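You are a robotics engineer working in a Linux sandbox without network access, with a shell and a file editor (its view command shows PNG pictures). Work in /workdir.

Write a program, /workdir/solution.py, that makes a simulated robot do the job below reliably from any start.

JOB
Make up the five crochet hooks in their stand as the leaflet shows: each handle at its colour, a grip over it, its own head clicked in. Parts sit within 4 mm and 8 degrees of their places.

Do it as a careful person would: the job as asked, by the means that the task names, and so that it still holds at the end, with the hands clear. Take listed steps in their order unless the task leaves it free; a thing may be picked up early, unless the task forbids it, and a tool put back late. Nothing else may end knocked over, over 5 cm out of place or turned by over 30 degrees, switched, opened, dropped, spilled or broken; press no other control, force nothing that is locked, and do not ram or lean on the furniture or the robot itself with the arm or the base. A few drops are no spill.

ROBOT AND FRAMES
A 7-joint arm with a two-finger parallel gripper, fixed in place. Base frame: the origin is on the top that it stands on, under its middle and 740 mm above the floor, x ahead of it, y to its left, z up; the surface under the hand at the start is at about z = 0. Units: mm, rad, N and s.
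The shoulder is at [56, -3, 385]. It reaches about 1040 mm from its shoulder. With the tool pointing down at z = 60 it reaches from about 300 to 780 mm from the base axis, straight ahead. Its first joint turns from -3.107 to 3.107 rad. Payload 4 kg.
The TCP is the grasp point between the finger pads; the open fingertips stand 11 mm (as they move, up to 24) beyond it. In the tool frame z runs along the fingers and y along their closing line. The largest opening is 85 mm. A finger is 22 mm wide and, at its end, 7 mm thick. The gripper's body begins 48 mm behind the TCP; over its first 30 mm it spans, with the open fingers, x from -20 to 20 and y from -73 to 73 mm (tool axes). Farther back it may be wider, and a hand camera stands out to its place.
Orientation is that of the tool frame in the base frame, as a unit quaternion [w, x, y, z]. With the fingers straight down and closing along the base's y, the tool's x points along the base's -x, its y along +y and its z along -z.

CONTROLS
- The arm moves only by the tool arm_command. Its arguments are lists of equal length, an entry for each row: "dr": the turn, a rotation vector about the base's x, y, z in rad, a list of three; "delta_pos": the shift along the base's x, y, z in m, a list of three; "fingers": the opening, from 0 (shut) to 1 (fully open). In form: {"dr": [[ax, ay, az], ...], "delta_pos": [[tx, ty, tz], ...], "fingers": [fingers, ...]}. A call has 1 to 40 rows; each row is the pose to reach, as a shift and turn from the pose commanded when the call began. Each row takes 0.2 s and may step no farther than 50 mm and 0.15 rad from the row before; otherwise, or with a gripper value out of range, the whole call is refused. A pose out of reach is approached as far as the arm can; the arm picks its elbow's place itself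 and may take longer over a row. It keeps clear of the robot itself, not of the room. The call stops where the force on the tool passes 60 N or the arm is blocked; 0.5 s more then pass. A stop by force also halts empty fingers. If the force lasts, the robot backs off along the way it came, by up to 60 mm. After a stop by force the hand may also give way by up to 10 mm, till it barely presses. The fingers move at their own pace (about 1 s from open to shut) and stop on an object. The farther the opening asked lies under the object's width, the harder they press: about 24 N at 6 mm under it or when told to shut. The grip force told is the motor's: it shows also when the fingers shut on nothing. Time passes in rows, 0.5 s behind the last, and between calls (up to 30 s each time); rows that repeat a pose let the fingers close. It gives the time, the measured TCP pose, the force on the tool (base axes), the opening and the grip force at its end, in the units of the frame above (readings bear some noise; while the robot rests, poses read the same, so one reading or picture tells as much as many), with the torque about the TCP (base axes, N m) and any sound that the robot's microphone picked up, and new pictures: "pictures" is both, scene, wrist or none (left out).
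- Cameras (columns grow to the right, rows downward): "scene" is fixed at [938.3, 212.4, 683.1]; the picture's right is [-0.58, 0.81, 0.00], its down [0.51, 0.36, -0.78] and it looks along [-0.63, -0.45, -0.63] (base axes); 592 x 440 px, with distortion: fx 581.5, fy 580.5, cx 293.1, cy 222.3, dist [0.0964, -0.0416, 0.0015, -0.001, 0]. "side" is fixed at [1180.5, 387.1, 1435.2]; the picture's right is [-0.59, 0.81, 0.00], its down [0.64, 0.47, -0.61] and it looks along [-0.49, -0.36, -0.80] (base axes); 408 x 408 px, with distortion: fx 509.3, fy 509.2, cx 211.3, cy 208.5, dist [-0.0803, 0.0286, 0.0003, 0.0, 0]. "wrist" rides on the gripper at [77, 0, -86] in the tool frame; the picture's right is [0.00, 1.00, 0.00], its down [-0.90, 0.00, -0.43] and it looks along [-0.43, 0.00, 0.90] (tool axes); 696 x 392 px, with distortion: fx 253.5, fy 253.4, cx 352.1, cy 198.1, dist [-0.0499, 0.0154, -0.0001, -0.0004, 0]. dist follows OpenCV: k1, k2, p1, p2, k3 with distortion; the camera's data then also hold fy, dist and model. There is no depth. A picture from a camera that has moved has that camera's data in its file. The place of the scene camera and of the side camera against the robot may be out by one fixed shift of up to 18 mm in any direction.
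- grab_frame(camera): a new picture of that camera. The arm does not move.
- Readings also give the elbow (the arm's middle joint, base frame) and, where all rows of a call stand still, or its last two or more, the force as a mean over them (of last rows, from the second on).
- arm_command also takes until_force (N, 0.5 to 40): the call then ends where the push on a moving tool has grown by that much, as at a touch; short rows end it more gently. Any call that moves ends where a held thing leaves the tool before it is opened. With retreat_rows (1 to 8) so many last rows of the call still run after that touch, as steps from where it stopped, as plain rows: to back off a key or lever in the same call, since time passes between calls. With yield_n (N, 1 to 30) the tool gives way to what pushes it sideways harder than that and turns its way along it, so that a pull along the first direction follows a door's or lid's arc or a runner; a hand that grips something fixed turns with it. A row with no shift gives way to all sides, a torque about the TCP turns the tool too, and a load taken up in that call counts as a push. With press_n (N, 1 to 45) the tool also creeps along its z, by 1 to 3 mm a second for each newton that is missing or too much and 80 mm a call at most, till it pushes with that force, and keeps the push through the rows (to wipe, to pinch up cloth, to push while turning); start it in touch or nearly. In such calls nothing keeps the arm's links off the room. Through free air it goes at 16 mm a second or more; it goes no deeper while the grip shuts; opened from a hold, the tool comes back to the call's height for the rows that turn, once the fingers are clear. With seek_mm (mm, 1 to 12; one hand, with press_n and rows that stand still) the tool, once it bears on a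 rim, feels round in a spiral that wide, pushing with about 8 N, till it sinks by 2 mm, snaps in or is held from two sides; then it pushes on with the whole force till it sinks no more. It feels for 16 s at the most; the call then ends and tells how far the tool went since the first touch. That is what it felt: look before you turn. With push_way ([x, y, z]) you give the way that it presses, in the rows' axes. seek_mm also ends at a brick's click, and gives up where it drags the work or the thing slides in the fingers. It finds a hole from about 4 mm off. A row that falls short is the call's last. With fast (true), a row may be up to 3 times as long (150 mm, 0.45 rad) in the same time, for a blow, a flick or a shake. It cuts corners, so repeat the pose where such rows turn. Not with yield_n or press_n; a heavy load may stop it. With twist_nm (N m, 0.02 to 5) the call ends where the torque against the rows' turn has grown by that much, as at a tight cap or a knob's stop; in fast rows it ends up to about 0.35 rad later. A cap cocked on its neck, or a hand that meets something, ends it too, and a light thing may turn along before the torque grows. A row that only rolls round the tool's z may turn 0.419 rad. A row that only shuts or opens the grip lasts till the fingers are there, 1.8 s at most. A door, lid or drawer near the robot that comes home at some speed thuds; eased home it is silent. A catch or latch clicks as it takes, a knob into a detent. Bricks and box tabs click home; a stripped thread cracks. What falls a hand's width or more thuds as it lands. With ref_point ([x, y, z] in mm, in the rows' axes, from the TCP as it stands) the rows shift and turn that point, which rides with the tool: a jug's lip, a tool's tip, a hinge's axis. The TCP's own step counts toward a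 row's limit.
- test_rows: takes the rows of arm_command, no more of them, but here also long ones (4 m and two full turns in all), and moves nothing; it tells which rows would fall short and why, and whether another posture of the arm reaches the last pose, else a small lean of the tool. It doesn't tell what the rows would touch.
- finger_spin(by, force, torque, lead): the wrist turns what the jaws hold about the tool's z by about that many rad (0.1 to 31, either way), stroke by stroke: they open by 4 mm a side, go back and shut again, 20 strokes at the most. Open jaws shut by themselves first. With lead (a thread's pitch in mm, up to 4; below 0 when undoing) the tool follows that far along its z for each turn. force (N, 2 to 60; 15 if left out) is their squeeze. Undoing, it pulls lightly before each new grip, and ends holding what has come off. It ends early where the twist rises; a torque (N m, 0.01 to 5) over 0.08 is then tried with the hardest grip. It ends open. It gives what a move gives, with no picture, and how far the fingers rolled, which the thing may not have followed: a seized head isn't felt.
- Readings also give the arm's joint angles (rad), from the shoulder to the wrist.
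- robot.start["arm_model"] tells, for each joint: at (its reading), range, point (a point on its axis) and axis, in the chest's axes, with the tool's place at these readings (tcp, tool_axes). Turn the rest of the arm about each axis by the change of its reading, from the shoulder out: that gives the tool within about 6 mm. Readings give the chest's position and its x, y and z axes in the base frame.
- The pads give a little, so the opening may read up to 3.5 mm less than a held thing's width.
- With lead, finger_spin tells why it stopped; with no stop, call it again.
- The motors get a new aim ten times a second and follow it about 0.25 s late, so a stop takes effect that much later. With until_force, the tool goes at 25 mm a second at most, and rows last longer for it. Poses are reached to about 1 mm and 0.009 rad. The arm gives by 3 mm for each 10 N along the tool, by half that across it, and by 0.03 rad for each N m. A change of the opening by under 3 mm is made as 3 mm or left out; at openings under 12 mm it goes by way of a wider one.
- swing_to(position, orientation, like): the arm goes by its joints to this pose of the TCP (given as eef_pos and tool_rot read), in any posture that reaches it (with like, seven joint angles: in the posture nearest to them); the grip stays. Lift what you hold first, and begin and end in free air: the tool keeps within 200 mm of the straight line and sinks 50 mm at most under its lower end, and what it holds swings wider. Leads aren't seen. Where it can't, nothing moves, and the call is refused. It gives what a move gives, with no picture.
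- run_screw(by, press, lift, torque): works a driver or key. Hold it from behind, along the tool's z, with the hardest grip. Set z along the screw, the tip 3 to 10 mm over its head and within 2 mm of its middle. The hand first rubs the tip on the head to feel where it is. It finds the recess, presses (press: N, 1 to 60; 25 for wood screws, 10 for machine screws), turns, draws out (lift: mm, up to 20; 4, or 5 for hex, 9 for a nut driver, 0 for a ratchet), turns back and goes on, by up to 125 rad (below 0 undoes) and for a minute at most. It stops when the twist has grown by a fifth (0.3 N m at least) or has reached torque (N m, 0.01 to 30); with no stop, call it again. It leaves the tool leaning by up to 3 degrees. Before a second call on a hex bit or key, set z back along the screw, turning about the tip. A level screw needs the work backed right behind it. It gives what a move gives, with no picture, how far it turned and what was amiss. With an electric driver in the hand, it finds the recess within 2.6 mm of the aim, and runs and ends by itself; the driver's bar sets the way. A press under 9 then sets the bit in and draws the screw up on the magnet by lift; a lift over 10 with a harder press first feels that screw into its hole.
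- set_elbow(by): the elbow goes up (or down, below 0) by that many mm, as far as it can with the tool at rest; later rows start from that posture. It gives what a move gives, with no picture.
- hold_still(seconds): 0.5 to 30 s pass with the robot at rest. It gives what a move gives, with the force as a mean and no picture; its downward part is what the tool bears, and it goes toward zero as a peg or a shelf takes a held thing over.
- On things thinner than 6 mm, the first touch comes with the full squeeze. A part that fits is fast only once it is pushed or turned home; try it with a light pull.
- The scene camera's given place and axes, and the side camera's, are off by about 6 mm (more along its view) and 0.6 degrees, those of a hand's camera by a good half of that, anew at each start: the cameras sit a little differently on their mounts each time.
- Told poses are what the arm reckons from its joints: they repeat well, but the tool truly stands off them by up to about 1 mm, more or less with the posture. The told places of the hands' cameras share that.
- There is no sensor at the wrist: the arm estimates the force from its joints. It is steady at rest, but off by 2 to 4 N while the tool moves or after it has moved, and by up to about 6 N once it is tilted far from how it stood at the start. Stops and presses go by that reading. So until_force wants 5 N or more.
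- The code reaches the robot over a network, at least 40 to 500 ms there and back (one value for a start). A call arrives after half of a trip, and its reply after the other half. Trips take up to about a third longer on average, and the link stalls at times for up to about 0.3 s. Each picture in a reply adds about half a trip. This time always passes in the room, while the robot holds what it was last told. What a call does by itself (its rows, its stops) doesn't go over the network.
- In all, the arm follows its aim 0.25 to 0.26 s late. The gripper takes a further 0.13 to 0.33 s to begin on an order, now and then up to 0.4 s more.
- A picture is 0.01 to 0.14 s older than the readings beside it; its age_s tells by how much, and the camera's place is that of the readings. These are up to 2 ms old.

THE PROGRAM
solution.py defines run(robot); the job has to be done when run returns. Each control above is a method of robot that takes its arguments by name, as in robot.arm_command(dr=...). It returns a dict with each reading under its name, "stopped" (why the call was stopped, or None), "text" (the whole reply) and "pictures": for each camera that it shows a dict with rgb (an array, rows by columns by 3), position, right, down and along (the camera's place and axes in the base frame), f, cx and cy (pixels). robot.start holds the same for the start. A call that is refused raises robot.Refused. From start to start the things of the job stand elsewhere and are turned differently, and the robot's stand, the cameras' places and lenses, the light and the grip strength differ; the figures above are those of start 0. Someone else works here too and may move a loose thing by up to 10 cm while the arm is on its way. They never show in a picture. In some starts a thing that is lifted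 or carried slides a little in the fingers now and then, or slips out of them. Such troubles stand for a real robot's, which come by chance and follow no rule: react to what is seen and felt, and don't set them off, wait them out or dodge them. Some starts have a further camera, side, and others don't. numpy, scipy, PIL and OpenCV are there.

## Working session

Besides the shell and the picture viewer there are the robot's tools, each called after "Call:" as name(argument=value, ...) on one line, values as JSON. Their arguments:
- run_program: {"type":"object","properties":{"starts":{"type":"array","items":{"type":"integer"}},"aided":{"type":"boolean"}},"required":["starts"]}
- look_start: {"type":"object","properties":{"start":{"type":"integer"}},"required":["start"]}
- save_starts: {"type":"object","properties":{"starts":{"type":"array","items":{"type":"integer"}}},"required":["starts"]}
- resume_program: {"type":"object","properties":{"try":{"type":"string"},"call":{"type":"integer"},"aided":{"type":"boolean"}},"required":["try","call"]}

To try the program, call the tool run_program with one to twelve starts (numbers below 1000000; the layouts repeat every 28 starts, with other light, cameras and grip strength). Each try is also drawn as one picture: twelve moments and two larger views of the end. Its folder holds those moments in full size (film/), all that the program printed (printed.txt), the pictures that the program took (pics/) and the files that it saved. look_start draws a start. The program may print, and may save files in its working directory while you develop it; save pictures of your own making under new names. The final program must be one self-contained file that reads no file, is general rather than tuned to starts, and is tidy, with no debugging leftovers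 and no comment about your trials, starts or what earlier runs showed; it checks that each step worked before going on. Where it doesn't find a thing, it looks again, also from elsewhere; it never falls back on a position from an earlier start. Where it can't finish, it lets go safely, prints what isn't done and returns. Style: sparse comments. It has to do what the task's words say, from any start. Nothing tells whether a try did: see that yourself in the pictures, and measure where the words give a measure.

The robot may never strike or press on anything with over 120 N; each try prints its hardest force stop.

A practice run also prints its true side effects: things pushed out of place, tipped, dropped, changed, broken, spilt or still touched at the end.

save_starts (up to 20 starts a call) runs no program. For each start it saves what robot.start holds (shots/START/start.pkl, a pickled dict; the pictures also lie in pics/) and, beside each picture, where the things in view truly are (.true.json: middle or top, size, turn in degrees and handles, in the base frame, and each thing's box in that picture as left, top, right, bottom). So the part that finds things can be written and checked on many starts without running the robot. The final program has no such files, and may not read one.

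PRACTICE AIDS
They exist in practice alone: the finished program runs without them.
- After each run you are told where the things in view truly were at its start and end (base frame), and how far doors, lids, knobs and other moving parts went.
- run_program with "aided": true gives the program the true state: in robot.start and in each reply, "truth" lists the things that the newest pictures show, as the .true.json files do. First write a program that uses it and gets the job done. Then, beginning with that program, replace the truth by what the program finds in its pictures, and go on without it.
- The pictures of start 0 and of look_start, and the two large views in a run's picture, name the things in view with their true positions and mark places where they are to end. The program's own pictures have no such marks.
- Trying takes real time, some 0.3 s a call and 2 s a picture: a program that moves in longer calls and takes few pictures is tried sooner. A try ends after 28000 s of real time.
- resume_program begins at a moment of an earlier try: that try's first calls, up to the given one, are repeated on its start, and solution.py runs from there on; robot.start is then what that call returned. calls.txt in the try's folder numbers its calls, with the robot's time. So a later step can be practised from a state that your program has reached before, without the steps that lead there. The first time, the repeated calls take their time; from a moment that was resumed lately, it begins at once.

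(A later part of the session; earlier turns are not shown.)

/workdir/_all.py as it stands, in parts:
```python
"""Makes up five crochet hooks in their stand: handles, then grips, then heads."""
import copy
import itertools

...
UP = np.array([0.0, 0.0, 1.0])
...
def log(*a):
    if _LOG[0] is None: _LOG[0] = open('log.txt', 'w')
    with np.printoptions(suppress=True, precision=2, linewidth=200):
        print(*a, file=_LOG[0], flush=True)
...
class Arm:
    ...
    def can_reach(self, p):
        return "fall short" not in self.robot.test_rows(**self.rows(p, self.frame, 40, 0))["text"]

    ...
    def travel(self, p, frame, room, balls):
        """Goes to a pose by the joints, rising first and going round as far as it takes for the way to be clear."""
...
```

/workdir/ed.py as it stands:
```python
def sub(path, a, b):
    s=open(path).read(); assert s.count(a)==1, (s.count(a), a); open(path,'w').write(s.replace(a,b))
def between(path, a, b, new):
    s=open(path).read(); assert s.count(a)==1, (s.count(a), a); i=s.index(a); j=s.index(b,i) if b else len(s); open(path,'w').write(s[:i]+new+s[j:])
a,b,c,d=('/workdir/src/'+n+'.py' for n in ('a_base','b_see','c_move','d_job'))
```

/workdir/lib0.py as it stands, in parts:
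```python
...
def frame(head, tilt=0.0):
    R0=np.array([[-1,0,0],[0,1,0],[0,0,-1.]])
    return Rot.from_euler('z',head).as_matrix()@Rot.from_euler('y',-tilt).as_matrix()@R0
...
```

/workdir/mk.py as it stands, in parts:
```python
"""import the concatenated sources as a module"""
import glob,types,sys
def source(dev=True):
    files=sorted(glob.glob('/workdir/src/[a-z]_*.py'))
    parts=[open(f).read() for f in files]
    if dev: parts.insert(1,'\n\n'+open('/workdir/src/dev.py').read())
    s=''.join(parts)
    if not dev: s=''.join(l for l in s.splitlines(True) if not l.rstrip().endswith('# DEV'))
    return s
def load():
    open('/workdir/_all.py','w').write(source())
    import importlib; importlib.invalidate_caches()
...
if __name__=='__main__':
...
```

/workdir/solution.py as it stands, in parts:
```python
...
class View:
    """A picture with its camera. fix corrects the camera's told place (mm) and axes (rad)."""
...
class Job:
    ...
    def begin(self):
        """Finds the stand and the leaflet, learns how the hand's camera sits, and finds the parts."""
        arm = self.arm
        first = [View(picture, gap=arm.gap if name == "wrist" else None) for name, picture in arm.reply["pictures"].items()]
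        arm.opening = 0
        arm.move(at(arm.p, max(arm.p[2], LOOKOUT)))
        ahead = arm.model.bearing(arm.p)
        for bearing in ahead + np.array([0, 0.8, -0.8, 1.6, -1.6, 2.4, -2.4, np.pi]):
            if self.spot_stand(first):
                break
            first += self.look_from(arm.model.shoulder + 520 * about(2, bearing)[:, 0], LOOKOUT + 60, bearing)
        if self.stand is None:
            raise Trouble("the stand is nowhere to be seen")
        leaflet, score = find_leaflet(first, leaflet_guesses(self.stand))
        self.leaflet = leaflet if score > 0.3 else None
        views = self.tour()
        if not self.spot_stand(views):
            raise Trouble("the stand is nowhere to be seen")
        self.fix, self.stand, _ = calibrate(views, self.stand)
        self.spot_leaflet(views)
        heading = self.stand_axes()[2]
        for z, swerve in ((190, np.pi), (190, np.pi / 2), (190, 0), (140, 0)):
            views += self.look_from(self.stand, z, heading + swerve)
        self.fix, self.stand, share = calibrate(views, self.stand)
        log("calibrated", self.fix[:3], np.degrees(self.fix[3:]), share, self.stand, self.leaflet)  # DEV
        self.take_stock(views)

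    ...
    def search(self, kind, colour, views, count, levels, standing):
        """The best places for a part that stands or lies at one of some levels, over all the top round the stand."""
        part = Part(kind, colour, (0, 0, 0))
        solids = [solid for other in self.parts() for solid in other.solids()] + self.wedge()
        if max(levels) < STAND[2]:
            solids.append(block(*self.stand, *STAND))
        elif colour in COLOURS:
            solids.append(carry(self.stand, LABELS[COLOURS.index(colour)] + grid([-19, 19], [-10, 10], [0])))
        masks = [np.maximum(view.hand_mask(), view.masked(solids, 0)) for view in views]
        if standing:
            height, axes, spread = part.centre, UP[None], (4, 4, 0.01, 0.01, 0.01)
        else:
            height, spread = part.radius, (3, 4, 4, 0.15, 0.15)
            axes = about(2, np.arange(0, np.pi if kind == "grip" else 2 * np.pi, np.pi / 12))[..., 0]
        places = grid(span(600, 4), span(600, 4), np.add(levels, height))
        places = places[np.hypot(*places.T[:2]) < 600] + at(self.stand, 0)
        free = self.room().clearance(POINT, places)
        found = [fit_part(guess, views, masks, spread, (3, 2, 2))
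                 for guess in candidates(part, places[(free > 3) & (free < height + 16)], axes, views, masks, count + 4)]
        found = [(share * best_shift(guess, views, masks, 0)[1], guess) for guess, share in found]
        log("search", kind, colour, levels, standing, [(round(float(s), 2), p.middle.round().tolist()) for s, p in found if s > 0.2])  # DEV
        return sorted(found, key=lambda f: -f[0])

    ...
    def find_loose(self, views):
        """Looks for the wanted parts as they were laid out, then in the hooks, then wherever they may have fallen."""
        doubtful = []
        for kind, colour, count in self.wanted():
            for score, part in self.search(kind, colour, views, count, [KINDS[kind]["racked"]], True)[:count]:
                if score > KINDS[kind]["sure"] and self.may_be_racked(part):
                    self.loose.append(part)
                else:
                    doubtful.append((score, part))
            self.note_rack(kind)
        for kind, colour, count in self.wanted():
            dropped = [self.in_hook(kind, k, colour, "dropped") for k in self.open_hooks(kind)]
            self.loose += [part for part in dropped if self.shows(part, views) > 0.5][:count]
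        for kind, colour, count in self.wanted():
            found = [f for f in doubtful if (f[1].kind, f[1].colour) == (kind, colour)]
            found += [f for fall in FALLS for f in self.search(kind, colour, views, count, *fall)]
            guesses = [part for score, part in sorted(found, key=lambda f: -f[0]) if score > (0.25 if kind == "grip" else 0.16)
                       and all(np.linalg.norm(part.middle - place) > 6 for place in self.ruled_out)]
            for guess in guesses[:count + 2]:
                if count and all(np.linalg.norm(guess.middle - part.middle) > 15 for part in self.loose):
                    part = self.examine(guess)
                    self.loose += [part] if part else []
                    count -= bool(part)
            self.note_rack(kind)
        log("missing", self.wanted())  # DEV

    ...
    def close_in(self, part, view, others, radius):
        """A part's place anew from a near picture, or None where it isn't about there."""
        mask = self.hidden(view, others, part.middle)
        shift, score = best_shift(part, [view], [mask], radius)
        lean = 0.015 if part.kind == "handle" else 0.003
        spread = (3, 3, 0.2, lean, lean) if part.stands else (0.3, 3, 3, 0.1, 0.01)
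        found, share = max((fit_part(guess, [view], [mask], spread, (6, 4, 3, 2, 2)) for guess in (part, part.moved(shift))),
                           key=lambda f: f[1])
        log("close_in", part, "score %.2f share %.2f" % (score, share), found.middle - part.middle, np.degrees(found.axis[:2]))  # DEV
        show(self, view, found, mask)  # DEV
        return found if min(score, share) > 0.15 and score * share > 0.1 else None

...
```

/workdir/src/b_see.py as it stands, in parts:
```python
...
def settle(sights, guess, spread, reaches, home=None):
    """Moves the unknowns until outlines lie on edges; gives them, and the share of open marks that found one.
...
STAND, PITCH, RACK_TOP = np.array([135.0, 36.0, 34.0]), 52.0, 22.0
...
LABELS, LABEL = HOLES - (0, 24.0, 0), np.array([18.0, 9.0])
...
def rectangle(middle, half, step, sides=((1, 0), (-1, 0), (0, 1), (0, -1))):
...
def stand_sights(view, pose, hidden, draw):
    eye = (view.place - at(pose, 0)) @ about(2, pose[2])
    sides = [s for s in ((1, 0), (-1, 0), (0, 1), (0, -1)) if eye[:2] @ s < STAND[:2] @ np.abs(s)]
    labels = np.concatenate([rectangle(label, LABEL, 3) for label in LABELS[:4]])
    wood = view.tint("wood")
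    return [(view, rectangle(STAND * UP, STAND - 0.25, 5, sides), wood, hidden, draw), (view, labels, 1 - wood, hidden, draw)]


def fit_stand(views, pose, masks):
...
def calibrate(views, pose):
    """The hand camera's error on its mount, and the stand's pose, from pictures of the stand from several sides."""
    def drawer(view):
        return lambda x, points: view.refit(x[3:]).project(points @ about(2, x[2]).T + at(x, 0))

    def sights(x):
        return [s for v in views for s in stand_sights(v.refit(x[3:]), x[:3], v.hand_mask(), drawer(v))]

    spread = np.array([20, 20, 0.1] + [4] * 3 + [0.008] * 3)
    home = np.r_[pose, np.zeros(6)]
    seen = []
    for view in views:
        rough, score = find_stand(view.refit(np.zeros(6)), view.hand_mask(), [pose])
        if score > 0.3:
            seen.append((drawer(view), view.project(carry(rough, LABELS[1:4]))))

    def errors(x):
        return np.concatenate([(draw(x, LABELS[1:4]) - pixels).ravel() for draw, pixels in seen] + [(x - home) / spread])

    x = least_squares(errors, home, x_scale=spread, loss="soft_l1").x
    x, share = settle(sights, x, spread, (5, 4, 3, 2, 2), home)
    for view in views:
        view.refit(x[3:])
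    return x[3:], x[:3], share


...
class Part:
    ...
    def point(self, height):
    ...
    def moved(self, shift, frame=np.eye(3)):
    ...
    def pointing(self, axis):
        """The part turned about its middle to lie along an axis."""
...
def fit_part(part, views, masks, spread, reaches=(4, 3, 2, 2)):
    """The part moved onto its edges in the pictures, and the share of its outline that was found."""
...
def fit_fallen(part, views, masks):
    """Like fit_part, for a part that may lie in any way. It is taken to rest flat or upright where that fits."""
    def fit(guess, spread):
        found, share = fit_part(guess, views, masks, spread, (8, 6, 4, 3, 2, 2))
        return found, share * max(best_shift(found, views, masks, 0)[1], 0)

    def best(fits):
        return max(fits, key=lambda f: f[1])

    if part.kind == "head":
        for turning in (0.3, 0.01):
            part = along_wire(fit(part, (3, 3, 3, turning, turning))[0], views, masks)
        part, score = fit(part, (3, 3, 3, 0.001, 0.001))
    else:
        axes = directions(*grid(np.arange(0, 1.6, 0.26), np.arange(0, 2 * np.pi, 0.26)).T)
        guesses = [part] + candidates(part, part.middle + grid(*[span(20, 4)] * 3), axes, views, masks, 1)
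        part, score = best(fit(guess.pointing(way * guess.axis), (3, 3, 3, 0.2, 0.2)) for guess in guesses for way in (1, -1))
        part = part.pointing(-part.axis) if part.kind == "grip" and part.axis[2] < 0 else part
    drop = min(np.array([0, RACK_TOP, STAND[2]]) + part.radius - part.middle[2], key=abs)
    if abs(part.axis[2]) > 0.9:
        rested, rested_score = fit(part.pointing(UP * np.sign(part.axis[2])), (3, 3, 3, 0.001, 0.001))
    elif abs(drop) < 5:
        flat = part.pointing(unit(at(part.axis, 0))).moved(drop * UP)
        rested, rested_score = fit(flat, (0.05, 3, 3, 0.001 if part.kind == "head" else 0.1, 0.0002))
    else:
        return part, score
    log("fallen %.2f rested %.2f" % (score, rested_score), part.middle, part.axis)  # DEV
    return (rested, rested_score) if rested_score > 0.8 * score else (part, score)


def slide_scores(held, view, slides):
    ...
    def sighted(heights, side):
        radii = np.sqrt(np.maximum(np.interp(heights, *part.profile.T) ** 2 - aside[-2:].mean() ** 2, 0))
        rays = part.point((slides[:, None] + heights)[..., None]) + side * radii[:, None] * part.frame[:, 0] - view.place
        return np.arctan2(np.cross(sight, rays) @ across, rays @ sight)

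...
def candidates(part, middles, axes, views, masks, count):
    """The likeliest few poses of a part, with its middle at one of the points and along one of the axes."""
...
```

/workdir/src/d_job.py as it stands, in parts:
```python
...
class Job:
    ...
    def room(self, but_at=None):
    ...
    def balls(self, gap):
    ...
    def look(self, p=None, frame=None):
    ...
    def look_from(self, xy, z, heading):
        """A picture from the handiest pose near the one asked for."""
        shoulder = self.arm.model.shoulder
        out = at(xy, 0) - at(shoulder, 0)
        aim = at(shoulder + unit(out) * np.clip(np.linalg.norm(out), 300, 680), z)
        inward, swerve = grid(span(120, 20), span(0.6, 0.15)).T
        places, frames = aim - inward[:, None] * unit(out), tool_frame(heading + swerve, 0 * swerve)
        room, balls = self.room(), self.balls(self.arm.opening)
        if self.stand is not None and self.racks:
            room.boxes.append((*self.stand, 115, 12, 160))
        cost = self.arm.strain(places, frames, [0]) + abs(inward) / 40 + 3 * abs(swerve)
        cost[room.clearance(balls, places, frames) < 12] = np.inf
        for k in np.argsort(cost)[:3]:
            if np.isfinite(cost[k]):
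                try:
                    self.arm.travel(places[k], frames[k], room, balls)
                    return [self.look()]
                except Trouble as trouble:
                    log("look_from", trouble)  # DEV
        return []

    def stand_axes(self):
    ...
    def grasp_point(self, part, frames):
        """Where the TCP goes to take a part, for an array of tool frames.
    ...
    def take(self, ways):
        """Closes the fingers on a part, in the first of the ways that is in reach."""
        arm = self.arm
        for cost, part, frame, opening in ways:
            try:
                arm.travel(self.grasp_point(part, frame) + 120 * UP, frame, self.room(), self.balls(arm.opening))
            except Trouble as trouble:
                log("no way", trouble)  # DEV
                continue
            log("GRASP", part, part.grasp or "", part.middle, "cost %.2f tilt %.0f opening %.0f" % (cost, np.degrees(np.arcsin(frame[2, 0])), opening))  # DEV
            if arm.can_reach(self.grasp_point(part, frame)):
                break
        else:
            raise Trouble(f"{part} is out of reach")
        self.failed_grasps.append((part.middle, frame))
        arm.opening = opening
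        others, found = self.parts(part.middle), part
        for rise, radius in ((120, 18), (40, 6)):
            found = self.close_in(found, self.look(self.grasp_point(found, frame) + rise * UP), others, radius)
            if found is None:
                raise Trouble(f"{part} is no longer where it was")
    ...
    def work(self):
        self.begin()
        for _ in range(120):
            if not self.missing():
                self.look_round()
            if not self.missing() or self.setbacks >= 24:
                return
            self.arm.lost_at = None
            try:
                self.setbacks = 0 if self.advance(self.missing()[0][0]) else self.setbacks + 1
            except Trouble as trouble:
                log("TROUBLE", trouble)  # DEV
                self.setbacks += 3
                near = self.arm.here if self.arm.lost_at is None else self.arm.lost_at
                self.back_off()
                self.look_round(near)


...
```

```bash
cd /workdir && cat > e1.py <<'EOF'
from ed import *
sub(a,'import copy\n','import contextlib\nimport copy\n')
sub(d,'''                try:
                    self.arm.travel(places[k], frames[k], room, balls)
                    return [self.look()]
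                except Trouble as trouble:
                    log("look_from", trouble)  # DEV
''','''                with contextlib.suppress(Trouble):
                    self.arm.travel(places[k], frames[k], room, balls)
                    return [self.look()]
''')
sub(d,'''        for cost, part, frame, opening in ways:
            try:
                arm.travel(self.grasp_point(part, frame) + 120 * UP, frame, self.room(), self.balls(arm.opening))
            except Trouble as trouble:
                log("no way", trouble)  # DEV
                continue
            log("GRASP", part, part.grasp or "", part.middle, "cost %.2f tilt %.0f opening %.0f" % (cost, np.degrees(np.arcsin(frame[2, 0])), opening))  # DEV
            if arm.can_reach(self.grasp_point(part, frame)):
                break
''','''        for _, part, frame, opening in ways:
            with contextlib.suppress(Trouble):
                arm.travel(self.grasp_point(part, frame) + 120 * UP, frame, self.room(), self.balls(arm.opening))
                log("GRASP", part, part.grasp or "", part.middle, "cost %.2f tilt %.0f opening %.0f" % (_, np.degrees(np.arcsin(frame[2, 0])), opening))  # DEV
                if arm.can_reach(self.grasp_point(part, frame)):
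                    break
''')
sub(d,'''                log("TROUBLE", trouble)  # DEV
''','''                log("TROUBLE", trouble)  # DEV
                print(f"Looking round again: {trouble}.")
''')
EOF
python3 e1.py; python3 lint.py
```

```text
long 421 126 return [(view, rectangle(STAND * UP, STAND - 0.25, 5, sides), wood, hi
long 451 121 return np.concatenate([(draw(x, LABELS[1:4]) - pixels).ravel() for dra
long 607 126 part, score = best(fit(guess.pointing(way * guess.axis), (3, 3, 3, 0.2
long 637 121 rays = part.point((slides[:, None] + heights)[..., None]) + side * rad
long 1075 124 first = [View(picture, gap=arm.gap if name == "wrist" else None) for n
long 1151 121 for guess in candidates(part, places[(free > 3) & (free < height + 16)
long 1201 127 guesses = [part for score, part in sorted(found, key=lambda f: -f[0]) 
long 1312 125 found, share = max((fit_part(guess, [view], [mask], spread, (6, 4, 3, 
unused def run
unused local begin share
undefined set() 1683 lines
```

```bash
cd /workdir && cat > e1.py <<'EOF'
from ed import *
sub(b,'''    return [(view, rectangle(STAND * UP, STAND - 0.25, 5, sides), wood, hidden, draw), (view, labels, 1 - wood, hidden, draw)]
''','''    return [(view, rectangle(STAND * UP, STAND - 0.25, 5, sides), wood, hidden, draw),
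            (view, labels, 1 - wood, hidden, draw)]
''')
sub(b,'''        return np.concatenate([(draw(x, LABELS[1:4]) - pixels).ravel() for draw, pixels in seen] + [(x - home) / spread])
''','''        misses = [(draw(x, LABELS[1:4]) - pixels).ravel() for draw, pixels in seen]
        return np.concatenate(misses + [(x - home) / spread])
''')
sub(b,'''    x, share = settle(sights, x, spread, (5, 4, 3, 2, 2), home)
''','''    x = settle(sights, x, spread, (5, 4, 3, 2, 2), home)[0]
''')
sub(b,'''    return x[3:], x[:3], share
''','''    return x[3:], x[:3]
''')
sub(b,'''        part, score = best(fit(guess.pointing(way * guess.axis), (3, 3, 3, 0.2, 0.2)) for guess in guesses for way in (1, -1))
''','''        fits = [fit(guess.pointing(way * guess.axis), (3, 3, 3, 0.2, 0.2)) for guess in guesses for way in (1, -1)]
        part, score = max(fits, key=lambda f: f[1])
''')
sub(b,'''    def best(fits):
        return max(fits, key=lambda f: f[1])

''','')
sub(b,'''        rays = part.point((slides[:, None] + heights)[..., None]) + side * radii[:, None] * part.frame[:, 0] - view.place
''','''        points = part.point((slides[:, None] + heights)[..., None]) + side * radii[:, None] * part.frame[:, 0]
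        rays = points - view.place
''')
sub(d,'''        first = [View(picture, gap=arm.gap if name == "wrist" else None) for name, picture in arm.reply["pictures"].items()]
''','''        first = [View(picture, gap=arm.gap if name == "wrist" else None)
                 for name, picture in arm.reply["pictures"].items()]
''')
sub(d,'self.fix, self.stand, _ = calibrate','self.fix, self.stand = calibrate')
sub(d,'self.fix, self.stand, share = calibrate','self.fix, self.stand = calibrate')
sub(d,'np.degrees(self.fix[3:]), share, self.stand','np.degrees(self.fix[3:]), self.stand')
sub(d,'''        found = [fit_part(guess, views, masks, spread, (3, 2, 2))
                 for guess in candidates(part, places[(free > 3) & (free < height + 16)], axes, views, masks, count + 4)]
''','''        guesses = candidates(part, places[(free > 3) & (free < height + 16)], axes, views, masks, count + 4)
        found = [fit_part(guess, views, masks, spread, (3, 2, 2)) for guess in guesses]
''')
sub(d,'''            guesses = [part for score, part in sorted(found, key=lambda f: -f[0]) if score > (0.25 if kind == "grip" else 0.16)
                       and all(np.linalg.norm(part.middle - place) > 6 for place in self.ruled_out)]
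''','''            faintest = 0.25 if kind == "grip" else 0.16
            guesses = [part for score, part in sorted(found, key=lambda f: -f[0])
                       if score > faintest and all(np.linalg.norm(part.middle - place) > 6 for place in self.ruled_out)]
''')
sub(d,'''        found, share = max((fit_part(guess, [view], [mask], spread, (6, 4, 3, 2, 2)) for guess in (part, part.moved(shift))),
                           key=lambda f: f[1])
''','''        fits = [fit_part(guess, [view], [mask], spread, (6, 4, 3, 2, 2)) for guess in (part, part.moved(shift))]
        found, share = max(fits, key=lambda f: f[1])
''')
EOF
python3 e1.py; python3 lint.py; grep -n "best(" src/b_see.py; python3 mk.py final; grep -n "#" solution.py | cut -c1-150
```

```text
unused def run
undefined set() 1686 lines
13:# Lengths are in mm and angles in rad. Colours are in the order of the stand's labels.
70:# ---------------------------------------------------------------- the hand
114:        links[0] = (np.subtract(links[0][0], (0, 6)),) + links[0][1:]  # the grasp itself keeps the very tips clear
126:# ---------------------------------------------------------------- the arm
167:# ---------------------------------------------------------------- pictures
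287:# ---------------------------------------------------------------- fitting outlines to edges
288:# An outline is an array of marks. Each mark is a point, a point a hair farther along, and one a hair outside.
356:# ---------------------------------------------------------------- the stand
462:# ---------------------------------------------------------------- the parts
463:# A profile lists (height over the foot, radius) for the length that has the part's own colour. bore is the radius
464:# of the opening in the top, and seams are the heights of other edges that run round the part. grasps are the heights
465:# at which it can be taken; only the first leaves it ready to be fitted.
473:# Each part as plain cylinders (from, to, radius), with the head's pin and wire.
718:# ---------------------------------------------------------------- the leaflet
721:# The drawn stands of its six panels: (across, up the sheet) of the left and the right end.
767:# ---------------------------------------------------------------- moving
947:# ---------------------------------------------------------------- the job
950:# Per kind: the foot's height in its rack, in the finished hook and when only dropped into it, how deep it goes in,
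951:# the opening that holds it, and the likeness that needs no nearer look.
952:# A grip that is squeezed flat won't go over a handle.
956:# Ways to come at a part: the fingers' skew to a lying part, their play round it, and what that costs.
957:# A handle or grip that is taken askew turns straight as the fingers close; a round head does not.
959:# The levels at which a fallen part may rest, and whether it stands there.
961:# Where to try next after a miss, from the measured place: ahead of the hand and to its side.
978:    # ---- what is where
1020:    # ---- looking round
1239:    # ---- taking a part
1374:    # ---- fitting a part
1469:        # A grip that has missed is pushed up through the light hold without much force.
1489:        # A head whose pin is in already would pull the whole hook out if it were lifted.
1545:    # ---- freeing a part that can't be taken as it lies
1637:    # ---- all of it
```

```bash
cd /workdir && python3 mk.py && python3 -c "import solution" && cp solution.py sol_029.py && rm -rf src_bak_029 && cp -r src src_bak_029 && rm -rf runs/00* runs/01*
```

```text
(no output)
```

Call:
run_program(starts=[78,79,80,81,82,83,84,85,86,87,88,89])

```text
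start 78: the program ran to its end; ended at 790 s after 347 calls; force stops 0; side effects: none; picture: runs/029_start78/film.png
truly, at the start (base frame, mm): hook stand middle [174.0, -470.0, 17.0], turned 127.0 degrees; green hook handle middle [346.0, -300.0, 49.0], turned 130.0 degrees; rubber grip middle [451.0, -572.0, 20.0], turned 94.0 degrees; red hook handle middle [281.0, -224.0, 49.0], turned 130.0 degrees; rubber grip middle [362.0, -445.0, 20.0], turned 155.0 degrees; blue hook handle middle [411.0, -376.0, 49.0], turned 130.0 degrees; rubber grip middle [1.0, -352.0, 20.0], turned -136.0 degrees; purple hook handle middle [313.0, -262.0, 49.0], turned 130.0 degrees; rubber grip middle [-13.0, -277.0, 20.0], turned 118.0 degrees; yellow hook handle middle [378.0, -338.0, 49.0], turned 130.0 degrees; rubber grip middle [-66.0, -197.0, 20.0], turned 111.0 degrees; green hook head middle [95.0, -218.0, 44.0], turned 133.0 degrees; red hook head middle [197.0, -328.0, 44.0], turned 133.0 degrees; blue hook head middle [61.0, -182.0, 44.0], turned 133.0 degrees; purple hook head middle [163.0, -291.0, 44.0], turned 133.0 degrees; yellow hook head middle [129.0, -255.0, 44.0], turned 133.0 degrees
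truly, at the end (base frame, mm): hook stand middle [174.0, -470.0, 17.0], turned 127.0 degrees; green hook handle middle [237.0, -553.0, 55.0], turned 130.0 degrees; rubber grip middle [205.0, -511.0, 78.0], turned 94.0 degrees; red hook handle middle [205.0, -512.0, 55.0], turned 123.0 degrees; rubber grip middle [237.0, -553.0, 78.0], turned 156.0 degrees; blue hook handle middle [174.0, -470.0, 55.0], turned 130.0 degrees; rubber grip middle [111.0, -386.0, 78.0], turned -111.0 degrees; purple hook handle middle [142.0, -428.0, 55.0], turned 122.0 degrees; rubber grip middle [142.0, -428.0, 78.0], turned 162.0 degrees; yellow hook handle middle [111.0, -387.0, 55.0], turned 114.0 degrees; rubber grip middle [174.0, -470.0, 78.0], turned 179.0 degrees; green hook head middle [237.0, -553.0, 120.0], turned 103.0 degrees; red hook head middle [205.0, -512.0, 120.0], turned 126.0 degrees; blue hook head middle [174.0, -470.0, 120.0], turned 81.0 degrees; purple hook head middle [142.0, -428.0, 120.0], turned 126.0 degrees; yellow hook head middle [112.0, -387.0, 120.0], turned 155.0 degrees

start 79: the program ran to its end; ended at 751 s after 349 calls; force stops 0; side effects: none; picture: runs/029_start79/film.png
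truly, at the start (base frame, mm): hook stand middle [443.0, -193.0, 17.0], turned 164.0 degrees; green hook handle middle [569.0, -28.0, 49.0], turned 177.0 degrees; rubber grip middle [619.0, -112.0, 20.0], turned 105.0 degrees; red hook handle middle [469.0, -23.0, 49.0], turned 177.0 degrees; rubber grip middle [639.0, -177.0, 20.0], turned 146.0 degrees; blue hook handle middle [669.0, -32.0, 49.0], turned 177.0 degrees; rubber grip middle [213.0, -252.0, 20.0], turned 133.0 degrees; purple hook handle middle [519.0, -25.0, 49.0], turned 177.0 degrees; rubber grip middle [227.0, -185.0, 20.0], turned -12.0 degrees; yellow hook handle middle [619.0, -30.0, 49.0], turned 177.0 degrees; rubber grip middle [175.0, -314.0, 20.0], turned -124.0 degrees; green hook head middle [248.0, -29.0, 44.0], turned -170.0 degrees; red hook head middle [395.0, -3.0, 44.0], turned -170.0 degrees; blue hook head middle [199.0, -38.0, 44.0], turned -170.0 degrees; purple hook head middle [346.0, -12.0, 44.0], turned -170.0 degrees; yellow hook head middle [297.0, -20.0, 44.0], turned -170.0 degrees
truly, at the end (base frame, mm): hook stand middle [443.0, -193.0, 17.0], turned 163.0 degrees; green hook handle middle [542.0, -222.0, 55.0], turned 179.0 degrees; rubber grip middle [543.0, -222.0, 78.0], turned 105.0 degrees; red hook handle middle [493.0, -207.0, 55.0], turned 177.0 degrees; rubber grip middle [493.0, -207.0, 78.0], turned 146.0 degrees; blue hook handle middle [444.0, -193.0, 55.0], turned 178.0 degrees; rubber grip middle [394.0, -177.0, 78.0], turned 133.0 degrees; purple hook handle middle [393.0, -177.0, 55.0], turned 163.0 degrees; rubber grip middle [444.0, -192.0, 78.0], turned 18.0 degrees; yellow hook handle middle [343.0, -163.0, 55.0], turned 147.0 degrees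; rubber grip middle [344.0, -162.0, 78.0], turned -71.0 degrees; green hook head middle [543.0, -222.0, 120.0], turned 164.0 degrees; red hook head middle [493.0, -207.0, 120.0], turned -177.0 degrees; blue hook head middle [443.0, -193.0, 120.0], turned 100.0 degrees; purple hook head middle [393.0, -178.0, 120.0], turned -170.0 degrees; yellow hook head middle [343.0, -163.0, 120.0], turned -177.0 degrees

start 80: the program ran to its end; ended at 722 s after 349 calls; force stops 0; side effects: none; picture: runs/029_start80/film.png
truly, at the start (base frame, mm): hook stand middle [249.0, -436.0, 17.0], turned 132.0 degrees; green hook handle middle [467.0, -431.0, 49.0], turned 150.0 degrees; rubber grip middle [387.0, -618.0, 20.0], turned -47.0 degrees; red hook handle middle [381.0, -381.0, 49.0], turned 150.0 degrees; rubber grip middle [451.0, -549.0, 20.0], turned 35.0 degrees; blue hook handle middle [554.0, -482.0, 49.0], turned 150.0 degrees; rubber grip middle [47.0, -395.0, 20.0], turned 34.0 degrees; purple hook handle middle [424.0, -406.0, 49.0], turned 150.0 degrees; rubber grip middle [69.0, -316.0, 20.0], turned 53.0 degrees; yellow hook handle middle [511.0, -456.0, 49.0], turned 150.0 degrees; rubber grip middle [139.0, -171.0, 20.0], turned 105.0 degrees; green hook head middle [241.0, -192.0, 44.0], turned 136.0 degrees; red hook head middle [350.0, -296.0, 44.0], turned 136.0 degrees; blue hook head middle [205.0, -158.0, 44.0], turned 136.0 degrees; purple hook head middle [314.0, -261.0, 44.0], turned 136.0 degrees; yellow hook head middle [277.0, -227.0, 44.0], turned 136.0 degrees
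truly, at the end (base frame, mm): hook stand middle [249.0, -436.0, 17.0], turned 132.0 degrees; green hook handle middle [318.0, -513.0, 55.0], turned 149.0 degrees; rubber grip middle [284.0, -474.0, 78.0], turned -46.0 degrees; red hook handle middle [284.0, -474.0, 55.0], turned 149.0 degrees; rubber grip middle [319.0, -512.0, 78.0], turned 36.0 degrees; blue hook handle middle [249.0, -435.0, 55.0], turned 149.0 degrees; rubber grip middle [180.0, -358.0, 78.0], turned 27.0 degrees; purple hook handle middle [214.0, -396.0, 55.0], turned 143.0 degrees; rubber grip middle [214.0, -397.0, 78.0], turned 76.0 degrees; yellow hook handle middle [179.0, -358.0, 55.0], turned 134.0 degrees; rubber grip middle [249.0, -435.0, 78.0], turned 160.0 degrees; green hook head middle [318.0, -513.0, 120.0], turned 129.0 degrees; red hook head middle [284.0, -474.0, 120.0], turned 129.0 degrees; blue hook head middle [249.0, -435.0, 120.0], turned 129.0 degrees; purple hook head middle [214.0, -397.0, 120.0], turned 129.0 degrees; yellow hook head middle [179.0, -358.0, 120.0], turned 129.0 degrees

start 81: the program ran to its end; ended at 685 s after 345 calls; force stops 0; side effects: none; picture: runs/029_start81/film.png
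truly, at the start (base frame, mm): hook stand middle [162.0, -562.0, 17.0], turned -46.0 degrees; green hook handle middle [405.0, -436.0, 49.0], turned 122.0 degrees; rubber grip middle [420.0, -609.0, 20.0], turned 91.0 degrees; red hook handle middle [353.0, -350.0, 49.0], turned 122.0 degrees; rubber grip middle [303.0, -691.0, 20.0], turned -77.0 degrees; blue hook handle middle [458.0, -521.0, 49.0], turned 122.0 degrees; rubber grip middle [-10.0, -436.0, 20.0], turned 84.0 degrees; purple hook handle middle [379.0, -393.0, 49.0], turned 122.0 degrees; rubber grip middle [6.0, -318.0, 20.0], turned -132.0 degrees; yellow hook handle middle [432.0, -478.0, 49.0], turned 122.0 degrees; rubber grip middle [-22.0, -364.0, 20.0], turned 144.0 degrees; green hook head middle [135.0, -237.0, 44.0], turned 113.0 degrees; red hook head middle [193.0, -375.0, 44.0], turned 113.0 degrees; blue hook head middle [115.0, -191.0, 44.0], turned 113.0 degrees; purple hook head middle [173.0, -329.0, 44.0], turned 113.0 degrees; yellow hook head middle [154.0, -283.0, 44.0], turned 113.0 degrees
truly, at the end (base frame, mm): hook stand middle [162.0, -562.0, 17.0], turned -46.0 degrees; green hook handle middle [90.0, -487.0, 55.0], turned 122.0 degrees; rubber grip middle [233.0, -637.0, 78.0], turned 73.0 degrees; red hook handle middle [126.0, -525.0, 55.0], turned 122.0 degrees; rubber grip middle [197.0, -599.0, 78.0], turned -85.0 degrees; blue hook handle middle [162.0, -562.0, 55.0], turned 122.0 degrees; rubber grip middle [90.0, -487.0, 78.0], turned 100.0 degrees; purple hook handle middle [197.0, -599.0, 55.0], turned 122.0 degrees; rubber grip middle [162.0, -562.0, 78.0], turned -88.0 degrees; yellow hook handle middle [233.0, -637.0, 55.0], turned 114.0 degrees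; rubber grip middle [126.0, -525.0, 78.0], turned 168.0 degrees; green hook head middle [91.0, -487.0, 120.0], turned 143.0 degrees; red hook head middle [126.0, -524.0, 120.0], turned 106.0 degrees; blue hook head middle [162.0, -562.0, 120.0], turned 143.0 degrees; purple hook head middle [198.0, -599.0, 120.0], turned 105.0 degrees; yellow hook head middle [233.0, -637.0, 120.0], turned 173.0 degrees

start 82: the program ran to its end; ended at 679 s after 348 calls; force stops 0; side effects: none; picture: runs/029_start82/film.png
truly, at the start (base frame, mm): hook stand middle [214.0, -457.0, 17.0], turned 138.0 degrees; green hook handle middle [430.0, -458.0, 49.0], turned 147.0 degrees; rubber grip middle [408.0, -574.0, 20.0], turned -67.0 degrees; red hook handle middle [346.0, -404.0, 49.0], turned 147.0 degrees; rubber grip middle [259.0, -617.0, 20.0], turned 131.0 degrees; blue hook handle middle [514.0, -513.0, 49.0], turned 147.0 degrees; rubber grip middle [51.0, -367.0, 20.0], turned 123.0 degrees; purple hook handle middle [388.0, -431.0, 49.0], turned 147.0 degrees; rubber grip middle [-11.0, -321.0, 20.0], turned -31.0 degrees; yellow hook handle middle [472.0, -485.0, 49.0], turned 147.0 degrees; rubber grip middle [-28.0, -256.0, 20.0], turned 121.0 degrees; green hook head middle [118.0, -227.0, 44.0], turned 132.0 degrees; red hook head middle [219.0, -338.0, 44.0], turned 132.0 degrees; blue hook head middle [85.0, -190.0, 44.0], turned 132.0 degrees; purple hook head middle [185.0, -301.0, 44.0], turned 132.0 degrees; yellow hook head middle [152.0, -264.0, 44.0], turned 132.0 degrees
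truly, at the end (base frame, mm): hook stand middle [214.0, -457.0, 17.0], turned 138.0 degrees; green hook handle middle [291.0, -526.0, 55.0], turned 148.0 degrees; rubber grip middle [254.0, -492.0, 78.0], turned -67.0 degrees; red hook handle middle [253.0, -492.0, 55.0], turned 147.0 degrees; rubber grip middle [291.0, -526.0, 78.0], turned 139.0 degrees; blue hook handle middle [215.0, -457.0, 55.0], turned 147.0 degrees; rubber grip middle [136.0, -387.0, 78.0], turned 121.0 degrees; purple hook handle middle [175.0, -422.0, 55.0], turned 139.0 degrees; rubber grip middle [175.0, -422.0, 78.0], turned 5.0 degrees; yellow hook handle middle [136.0, -387.0, 55.0], turned 125.0 degrees; rubber grip middle [215.0, -456.0, 78.0], turned -179.0 degrees; green hook head middle [291.0, -526.0, 120.0], turned 140.0 degrees; red hook head middle [253.0, -492.0, 120.0], turned 132.0 degrees; blue hook head middle [214.0, -457.0, 120.0], turned 169.0 degrees; purple hook head middle [175.0, -422.0, 120.0], turned 125.0 degrees; yellow hook head middle [136.0, -387.0, 120.0], turned 158.0 degrees

start 83: the program ran to its end; ended at 1345 s after 509 calls; force stops 0; side effects: none; picture: runs/029_start83/film.png
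truly, at the start (base frame, mm): hook stand middle [403.0, -294.0, 17.0], turned -165.0 degrees; green hook handle middle [457.0, -78.0, 49.0], turned -177.0 degrees; rubber grip middle [597.0, -185.0, 20.0], turned 165.0 degrees; red hook handle middle [358.0, -84.0, 49.0], turned -177.0 degrees; rubber grip middle [613.0, -272.0, 20.0], turned -33.0 degrees; blue hook handle middle [557.0, -73.0, 49.0], turned -177.0 degrees; rubber grip middle [189.0, -387.0, 20.0], turned 29.0 degrees; purple hook handle middle [408.0, -81.0, 49.0], turned -177.0 degrees; rubber grip middle [133.0, -332.0, 20.0], turned -152.0 degrees; yellow hook handle middle [507.0, -76.0, 49.0], turned -177.0 degrees; rubber grip middle [65.0, -183.0, 20.0], turned 163.0 degrees; green hook head middle [240.0, -175.0, 44.0], turned -180.0 degrees; red hook head middle [390.0, -174.0, 44.0], turned -180.0 degrees; blue hook head middle [190.0, -175.0, 44.0], turned -180.0 degrees; purple hook head middle [340.0, -175.0, 44.0], turned -180.0 degrees; yellow hook head middle [290.0, -175.0, 44.0], turned -180.0 degrees
truly, at the end (base frame, mm): hook stand middle [403.0, -294.0, 17.0], turned -165.0 degrees; green hook handle middle [503.0, -267.0, 55.0], turned -176.0 degrees; rubber grip middle [503.0, -267.0, 78.0], turned 164.0 degrees; red hook handle middle [453.0, -280.0, 55.0], turned -156.0 degrees; rubber grip middle [454.0, -280.0, 78.0], turned -33.0 degrees; blue hook handle middle [403.0, -294.0, 55.0], turned -176.0 degrees; rubber grip middle [303.0, -321.0, 78.0], turned 43.0 degrees; purple hook handle middle [352.0, -308.0, 55.0], turned -172.0 degrees; rubber grip middle [353.0, -307.0, 78.0], turned -121.0 degrees; yellow hook handle middle [302.0, -321.0, 55.0], turned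 168.0 degrees; rubber grip middle [402.0, -293.0, 78.0], turned 178.0 degrees; green hook head middle [503.0, -267.0, 120.0], turned -165.0 degrees; red hook head middle [453.0, -281.0, 120.0], turned -180.0 degrees; blue hook head middle [403.0, -294.0, 120.0], turned -83.0 degrees; purple hook head middle [352.0, -308.0, 120.0], turned -180.0 degrees; yellow hook head middle [302.0, -321.0, 120.0], turned 131.0 degrees
Looking round again: the blue head has not clicked in.
Looking round again: the blue head is not in the hand.
Looking round again: the blue head is no longer where it was.
Looking round again: the blue head is no longer where it was.

start 84: the program ran to its end; ended at 703 s after 344 calls; force stops 0; side effects: none; picture: runs/029_start84/film.png
truly, at the start (base frame, mm): hook stand middle [387.0, -309.0, 17.0], turned -177.0 degrees; green hook handle middle [531.0, -174.0, 49.0], turned -173.0 degrees; rubber grip middle [699.0, -252.0, 20.0], turned -168.0 degrees; red hook handle middle [432.0, -186.0, 49.0], turned -173.0 degrees; rubber grip middle [566.0, -269.0, 20.0], turned 18.0 degrees; blue hook handle middle [630.0, -163.0, 49.0], turned -173.0 degrees; rubber grip middle [185.0, -332.0, 20.0], turned 68.0 degrees; purple hook handle middle [481.0, -180.0, 49.0], turned -173.0 degrees; rubber grip middle [133.0, -269.0, 20.0], turned 156.0 degrees; yellow hook handle middle [581.0, -169.0, 49.0], turned -173.0 degrees; rubber grip middle [155.0, -375.0, 20.0], turned 159.0 degrees; green hook head middle [201.0, -131.0, 44.0], turned 162.0 degrees; red hook head middle [344.0, -177.0, 44.0], turned 162.0 degrees; blue hook head middle [153.0, -116.0, 44.0], turned 162.0 degrees; purple hook head middle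 [296.0, -162.0, 44.0], turned 162.0 degrees; yellow hook head middle [249.0, -146.0, 44.0], turned 162.0 degrees
truly, at the end (base frame, mm): hook stand middle [387.0, -309.0, 17.0], turned -177.0 degrees; green hook handle middle [491.0, -303.0, 55.0], turned -174.0 degrees; rubber grip middle [438.0, -305.0, 78.0], turned -168.0 degrees; red hook handle middle [439.0, -306.0, 55.0], turned -172.0 degrees; rubber grip middle [491.0, -303.0, 78.0], turned 19.0 degrees; blue hook handle middle [387.0, -309.0, 55.0], turned -174.0 degrees; rubber grip middle [336.0, -311.0, 78.0], turned 97.0 degrees; purple hook handle middle [335.0, -311.0, 55.0], turned -174.0 degrees; rubber grip middle [387.0, -308.0, 78.0], turned -131.0 degrees; yellow hook handle middle [283.0, -314.0, 55.0], turned 172.0 degrees; rubber grip middle [283.0, -314.0, 78.0], turned -161.0 degrees; green hook head middle [491.0, -303.0, 120.0], turned 170.0 degrees; red hook head middle [439.0, -306.0, 120.0], turned 154.0 degrees; blue hook head middle [387.0, -309.0, 120.0], turned 132.0 degrees; purple hook head middle [335.0, -311.0, 120.0], turned 162.0 degrees; yellow hook head middle [283.0, -314.0, 120.0], turned -160.0 degrees

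start 85: the program ran to its end; ended at 776 s after 342 calls; force stops 0; side effects: none; picture: runs/029_start85/film.png
truly, at the start (base frame, mm): hook stand middle [224.0, -498.0, 17.0], turned 144.0 degrees; green hook handle middle [438.0, -463.0, 49.0], turned 117.0 degrees; rubber grip middle [417.0, -665.0, 20.0], turned -160.0 degrees; red hook handle middle [393.0, -374.0, 49.0], turned 117.0 degrees; rubber grip middle [348.0, -617.0, 20.0], turned 135.0 degrees; blue hook handle middle [484.0, -552.0, 49.0], turned 117.0 degrees; rubber grip middle [39.0, -408.0, 20.0], turned 44.0 degrees; purple hook handle middle [416.0, -418.0, 49.0], turned 117.0 degrees; rubber grip middle [112.0, -365.0, 20.0], turned 137.0 degrees; yellow hook handle middle [461.0, -507.0, 49.0], turned 117.0 degrees; rubber grip middle [73.0, -307.0, 20.0], turned -75.0 degrees; green hook head middle [239.0, -212.0, 44.0], turned 115.0 degrees; red hook head middle [303.0, -347.0, 44.0], turned 115.0 degrees; blue hook head middle [218.0, -167.0, 44.0], turned 115.0 degrees; purple hook head middle [282.0, -302.0, 44.0], turned 115.0 degrees; yellow hook head middle [261.0, -257.0, 44.0], turned 115.0 degrees
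truly, at the end (base frame, mm): hook stand middle [224.0, -498.0, 17.0], turned 144.0 degrees; green hook handle middle [308.0, -559.0, 55.0], turned 117.0 degrees; rubber grip middle [266.0, -528.0, 78.0], turned -138.0 degrees; red hook handle middle [266.0, -529.0, 55.0], turned 116.0 degrees; rubber grip middle [308.0, -559.0, 78.0], turned 135.0 degrees; blue hook handle middle [224.0, -498.0, 55.0], turned 117.0 degrees; rubber grip middle [140.0, -437.0, 78.0], turned 67.0 degrees; purple hook handle middle [182.0, -467.0, 55.0], turned 117.0 degrees; rubber grip middle [182.0, -467.0, 78.0], turned 130.0 degrees; yellow hook handle middle [140.0, -436.0, 55.0], turned 117.0 degrees; rubber grip middle [225.0, -498.0, 78.0], turned -30.0 degrees; green hook head middle [308.0, -559.0, 120.0], turned 138.0 degrees; red hook head middle [266.0, -529.0, 120.0], turned 107.0 degrees; blue hook head middle [224.0, -498.0, 120.0], turned 123.0 degrees; purple hook head middle [182.0, -467.0, 120.0], turned 107.0 degrees; yellow hook head middle [140.0, -436.0, 120.0], turned 130.0 degrees

start 86: the program ran to its end; ended at 1029 s after 449 calls; force stops 0; side effects: none; picture: runs/029_start86/film.png
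truly, at the start (base frame, mm): hook stand middle [125.0, -490.0, 17.0], turned 129.0 degrees; green hook handle middle [363.0, -487.0, 49.0], turned 147.0 degrees; rubber grip middle [196.0, -704.0, 20.0], turned 86.0 degrees; red hook handle middle [279.0, -433.0, 49.0], turned 147.0 degrees; rubber grip middle [234.0, -632.0, 20.0], turned -20.0 degrees; blue hook handle middle [447.0, -541.0, 49.0], turned 147.0 degrees; rubber grip middle [20.0, -338.0, 20.0], turned -161.0 degrees; purple hook handle middle [321.0, -460.0, 49.0], turned 147.0 degrees; rubber grip middle [-28.0, -281.0, 20.0], turned 102.0 degrees; yellow hook handle middle [405.0, -514.0, 49.0], turned 147.0 degrees; rubber grip middle [-69.0, -342.0, 20.0], turned 90.0 degrees; green hook head middle [67.0, -258.0, 44.0], turned 139.0 degrees; red hook head middle [181.0, -356.0, 44.0], turned 139.0 degrees; blue hook head middle [29.0, -226.0, 44.0], turned 139.0 degrees; purple hook head middle [143.0, -323.0, 44.0], turned 139.0 degrees; yellow hook head middle [105.0, -291.0, 44.0], turned 139.0 degrees
truly, at the end (base frame, mm): hook stand middle [125.0, -490.0, 17.0], turned 129.0 degrees; green hook handle middle [191.0, -570.0, 55.0], turned 137.0 degrees; rubber grip middle [159.0, -530.0, 78.0], turned 94.0 degrees; red hook handle middle [158.0, -530.0, 55.0], turned 147.0 degrees; rubber grip middle [191.0, -570.0, 78.0], turned -19.0 degrees; blue hook handle middle [125.0, -489.0, 55.0], turned -62.0 degrees; rubber grip middle [92.0, -448.0, 78.0], turned 103.0 degrees; purple hook handle middle [92.0, -449.0, 55.0], turned 146.0 degrees; rubber grip middle [60.0, -409.0, 78.0], turned 147.0 degrees; yellow hook handle middle [60.0, -409.0, 55.0], turned 171.0 degrees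; rubber grip middle [125.0, -489.0, 78.0], turned 92.0 degrees; green hook head middle [191.0, -570.0, 120.0], turned 140.0 degrees; red hook head middle [158.0, -530.0, 120.0], turned 132.0 degrees; blue hook head middle [125.0, -489.0, 120.0], turned -175.0 degrees; purple hook head middle [92.0, -449.0, 120.0], turned 132.0 degrees; yellow hook head middle [60.0, -409.0, 120.0], turned 170.0 degrees
Looking round again: the blue handle is not in the hand.
Looking round again: a grip is not in the hand.

start 87: the program ran to its end; ended at 737 s after 364 calls; force stops 0; side effects: none; picture: runs/029_start87/film.png
truly, at the start (base frame, mm): hook stand middle [420.0, -295.0, 17.0], turned -175.0 degrees; green hook handle middle [600.0, -133.0, 49.0], turned 155.0 degrees; rubber grip middle [788.0, -353.0, 20.0], turned 93.0 degrees; red hook handle middle [509.0, -91.0, 49.0], turned 155.0 degrees; rubber grip middle [605.0, -273.0, 20.0], turned -140.0 degrees; blue hook handle middle [691.0, -174.0, 49.0], turned 155.0 degrees; rubber grip middle [235.0, -286.0, 20.0], turned -104.0 degrees; purple hook handle middle [554.0, -112.0, 49.0], turned 155.0 degrees; rubber grip middle [219.0, -337.0, 20.0], turned -151.0 degrees; yellow hook handle middle [645.0, -153.0, 49.0], turned 155.0 degrees; rubber grip middle [166.0, -454.0, 20.0], turned 170.0 degrees; green hook head middle [248.0, -171.0, 44.0], turned -177.0 degrees; red hook head middle [398.0, -162.0, 44.0], turned -177.0 degrees; blue hook head middle [198.0, -174.0, 44.0], turned -177.0 degrees; purple hook head middle [348.0, -165.0, 44.0], turned -177.0 degrees; yellow hook head middle [298.0, -168.0, 44.0], turned -177.0 degrees
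truly, at the end (base frame, mm): hook stand middle [420.0, -295.0, 17.0], turned -175.0 degrees; green hook handle middle [523.0, -286.0, 55.0], turned 155.0 degrees; rubber grip middle [472.0, -290.0, 78.0], turned 138.0 degrees; red hook handle middle [471.0, -290.0, 55.0], turned 155.0 degrees; rubber grip middle [523.0, -286.0, 78.0], turned -139.0 degrees; blue hook handle middle [419.0, -295.0, 55.0], turned 155.0 degrees; rubber grip middle [367.0, -298.0, 78.0], turned -74.0 degrees; purple hook handle middle [368.0, -299.0, 55.0], turned 155.0 degrees; rubber grip middle [316.0, -304.0, 78.0], turned -142.0 degrees; yellow hook handle middle [315.0, -304.0, 55.0], turned 143.0 degrees; rubber grip middle [419.0, -295.0, 78.0], turned -151.0 degrees; green hook head middle [523.0, -287.0, 120.0], turned -169.0 degrees; red hook head middle [471.0, -290.0, 120.0], turned -177.0 degrees; blue hook head middle [419.0, -295.0, 120.0], turned -124.0 degrees; purple hook head middle [368.0, -299.0, 120.0], turned 176.0 degrees; yellow hook head middle [315.0, -304.0, 120.0], turned -139.0 degrees
Looking round again: a grip does not show in its place.

start 88: the program ran to its end; ended at 1478 s after 396 calls; force stops 0; side effects: none; picture: runs/029_start88/film.png
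truly, at the start (base frame, mm): hook stand middle [337.0, -353.0, 17.0], turned 165.0 degrees; green hook handle middle [487.0, -194.0, 49.0], turned 179.0 degrees; rubber grip middle [559.0, -373.0, 20.0], turned 66.0 degrees; red hook handle middle [387.0, -192.0, 49.0], turned 179.0 degrees; rubber grip middle [530.0, -297.0, 20.0], turned -96.0 degrees; blue hook handle middle [587.0, -196.0, 49.0], turned 179.0 degrees; rubber grip middle [140.0, -382.0, 20.0], turned 78.0 degrees; purple hook handle middle [437.0, -193.0, 49.0], turned 179.0 degrees; rubber grip middle [89.0, -416.0, 20.0], turned -27.0 degrees; yellow hook handle middle [537.0, -195.0, 49.0], turned 179.0 degrees; rubber grip middle [82.0, -286.0, 20.0], turned 149.0 degrees; green hook head middle [147.0, -216.0, 44.0], turned -172.0 degrees; red hook head middle [295.0, -194.0, 44.0], turned -172.0 degrees; blue hook head middle [97.0, -223.0, 44.0], turned -172.0 degrees; purple hook head middle [246.0, -201.0, 44.0], turned -172.0 degrees; yellow hook head middle [196.0, -209.0, 44.0], turned -172.0 degrees
truly, at the end (base frame, mm): hook stand middle [337.0, -353.0, 17.0], turned 165.0 degrees; green hook handle middle [438.0, -378.0, 55.0], turned 178.0 degrees; rubber grip middle [559.0, -373.0, 20.0], turned 66.0 degrees; red hook handle middle [388.0, -365.0, 55.0], turned 171.0 degrees; rubber grip middle [530.0, -297.0, 20.0], turned -96.0 degrees; blue hook handle middle [338.0, -353.0, 55.0], turned 178.0 degrees; rubber grip middle [140.0, -382.0, 20.0], turned 78.0 degrees; purple hook handle middle [288.0, -339.0, 55.0], turned 171.0 degrees; rubber grip middle [89.0, -416.0, 20.0], turned -27.0 degrees; yellow hook handle middle [537.0, -195.0, 49.0], turned 179.0 degrees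; rubber grip middle [82.0, -286.0, 20.0], turned 149.0 degrees; green hook head middle [147.0, -216.0, 44.0], turned -172.0 degrees; red hook head middle [295.0, -194.0, 44.0], turned -172.0 degrees; blue hook head middle [97.0, -223.0, 44.0], turned -172.0 degrees; purple hook head middle [246.0, -201.0, 44.0], turned -172.0 degrees; yellow hook head middle [196.0, -209.0, 44.0], turned -172.0 degrees
Looking round again: the yellow handle is no longer where it was.
Looking round again: a handle is nowhere to be seen.
Looking round again: a handle is nowhere to be seen.
Looking round again: a handle is nowhere to be seen.
Looking round again: a handle is nowhere to be seen.
Looking round again: a handle is nowhere to be seen.
Looking round again: a handle is nowhere to be seen.
Looking round again: a handle is nowhere to be seen.
Not done: the handle of the yellow hook.
Not done: the grip of the green hook.
Not done: the grip of the red hook.
Not done: the grip of the blue hook.
Not done: the grip of the purple hook.
Not done: the grip of the yellow hook.
Not done: the head of the green hook.
Not done: the head of the red hook.
Not done: the head of the blue hook.
Not done: the head of the purple hook.
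Not done: the head of the yellow hook.

start 89: the program ran to its end; ended at 668 s after 345 calls; force stops 0; side effects: none; picture: runs/029_start89/film.png
truly, at the start (base frame, mm): hook stand middle [172.0, -453.0, 17.0], turned 142.0 degrees; green hook handle middle [367.0, -333.0, 49.0], turned 125.0 degrees; rubber grip middle [420.0, -691.0, 20.0], turned -171.0 degrees; red hook handle middle [310.0, -251.0, 49.0], turned 125.0 degrees; rubber grip middle [365.0, -529.0, 20.0], turned -55.0 degrees; blue hook handle middle [425.0, -415.0, 49.0], turned 125.0 degrees; rubber grip middle [76.0, -302.0, 20.0], turned 171.0 degrees; purple hook handle middle [339.0, -292.0, 49.0], turned 125.0 degrees; rubber grip middle [21.0, -324.0, 20.0], turned 147.0 degrees; yellow hook handle middle [396.0, -374.0, 49.0], turned 125.0 degrees; rubber grip middle [-28.0, -279.0, 20.0], turned 88.0 degrees; green hook head middle [135.0, -268.0, 44.0], turned 141.0 degrees; red hook head middle [251.0, -363.0, 44.0], turned 141.0 degrees; blue hook head middle [96.0, -237.0, 44.0], turned 141.0 degrees; purple hook head middle [212.0, -332.0, 44.0], turned 141.0 degrees; yellow hook head middle [174.0, -300.0, 44.0], turned 141.0 degrees
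truly, at the end (base frame, mm): hook stand middle [172.0, -453.0, 17.0], turned 142.0 degrees; green hook handle middle [254.0, -516.0, 55.0], turned 125.0 degrees; rubber grip middle [213.0, -485.0, 78.0], turned -125.0 degrees; red hook handle middle [213.0, -485.0, 55.0], turned 118.0 degrees; rubber grip middle [253.0, -516.0, 78.0], turned -55.0 degrees; blue hook handle middle [172.0, -452.0, 55.0], turned 125.0 degrees; rubber grip middle [172.0, -452.0, 78.0], turned -113.0 degrees; purple hook handle middle [130.0, -420.0, 55.0], turned 117.0 degrees; rubber grip middle [89.0, -389.0, 78.0], turned -175.0 degrees; yellow hook handle middle [89.0, -389.0, 55.0], turned 110.0 degrees; rubber grip middle [130.0, -421.0, 78.0], turned 148.0 degrees; green hook head middle [254.0, -516.0, 120.0], turned 148.0 degrees; red hook head middle [213.0, -485.0, 120.0], turned 133.0 degrees; blue hook head middle [172.0, -452.0, 120.0], turned -174.0 degrees; purple hook head middle [130.0, -420.0, 120.0], turned 133.0 degrees; yellow hook head middle [89.0, -389.0, 120.0], turned 171.0 degrees
```

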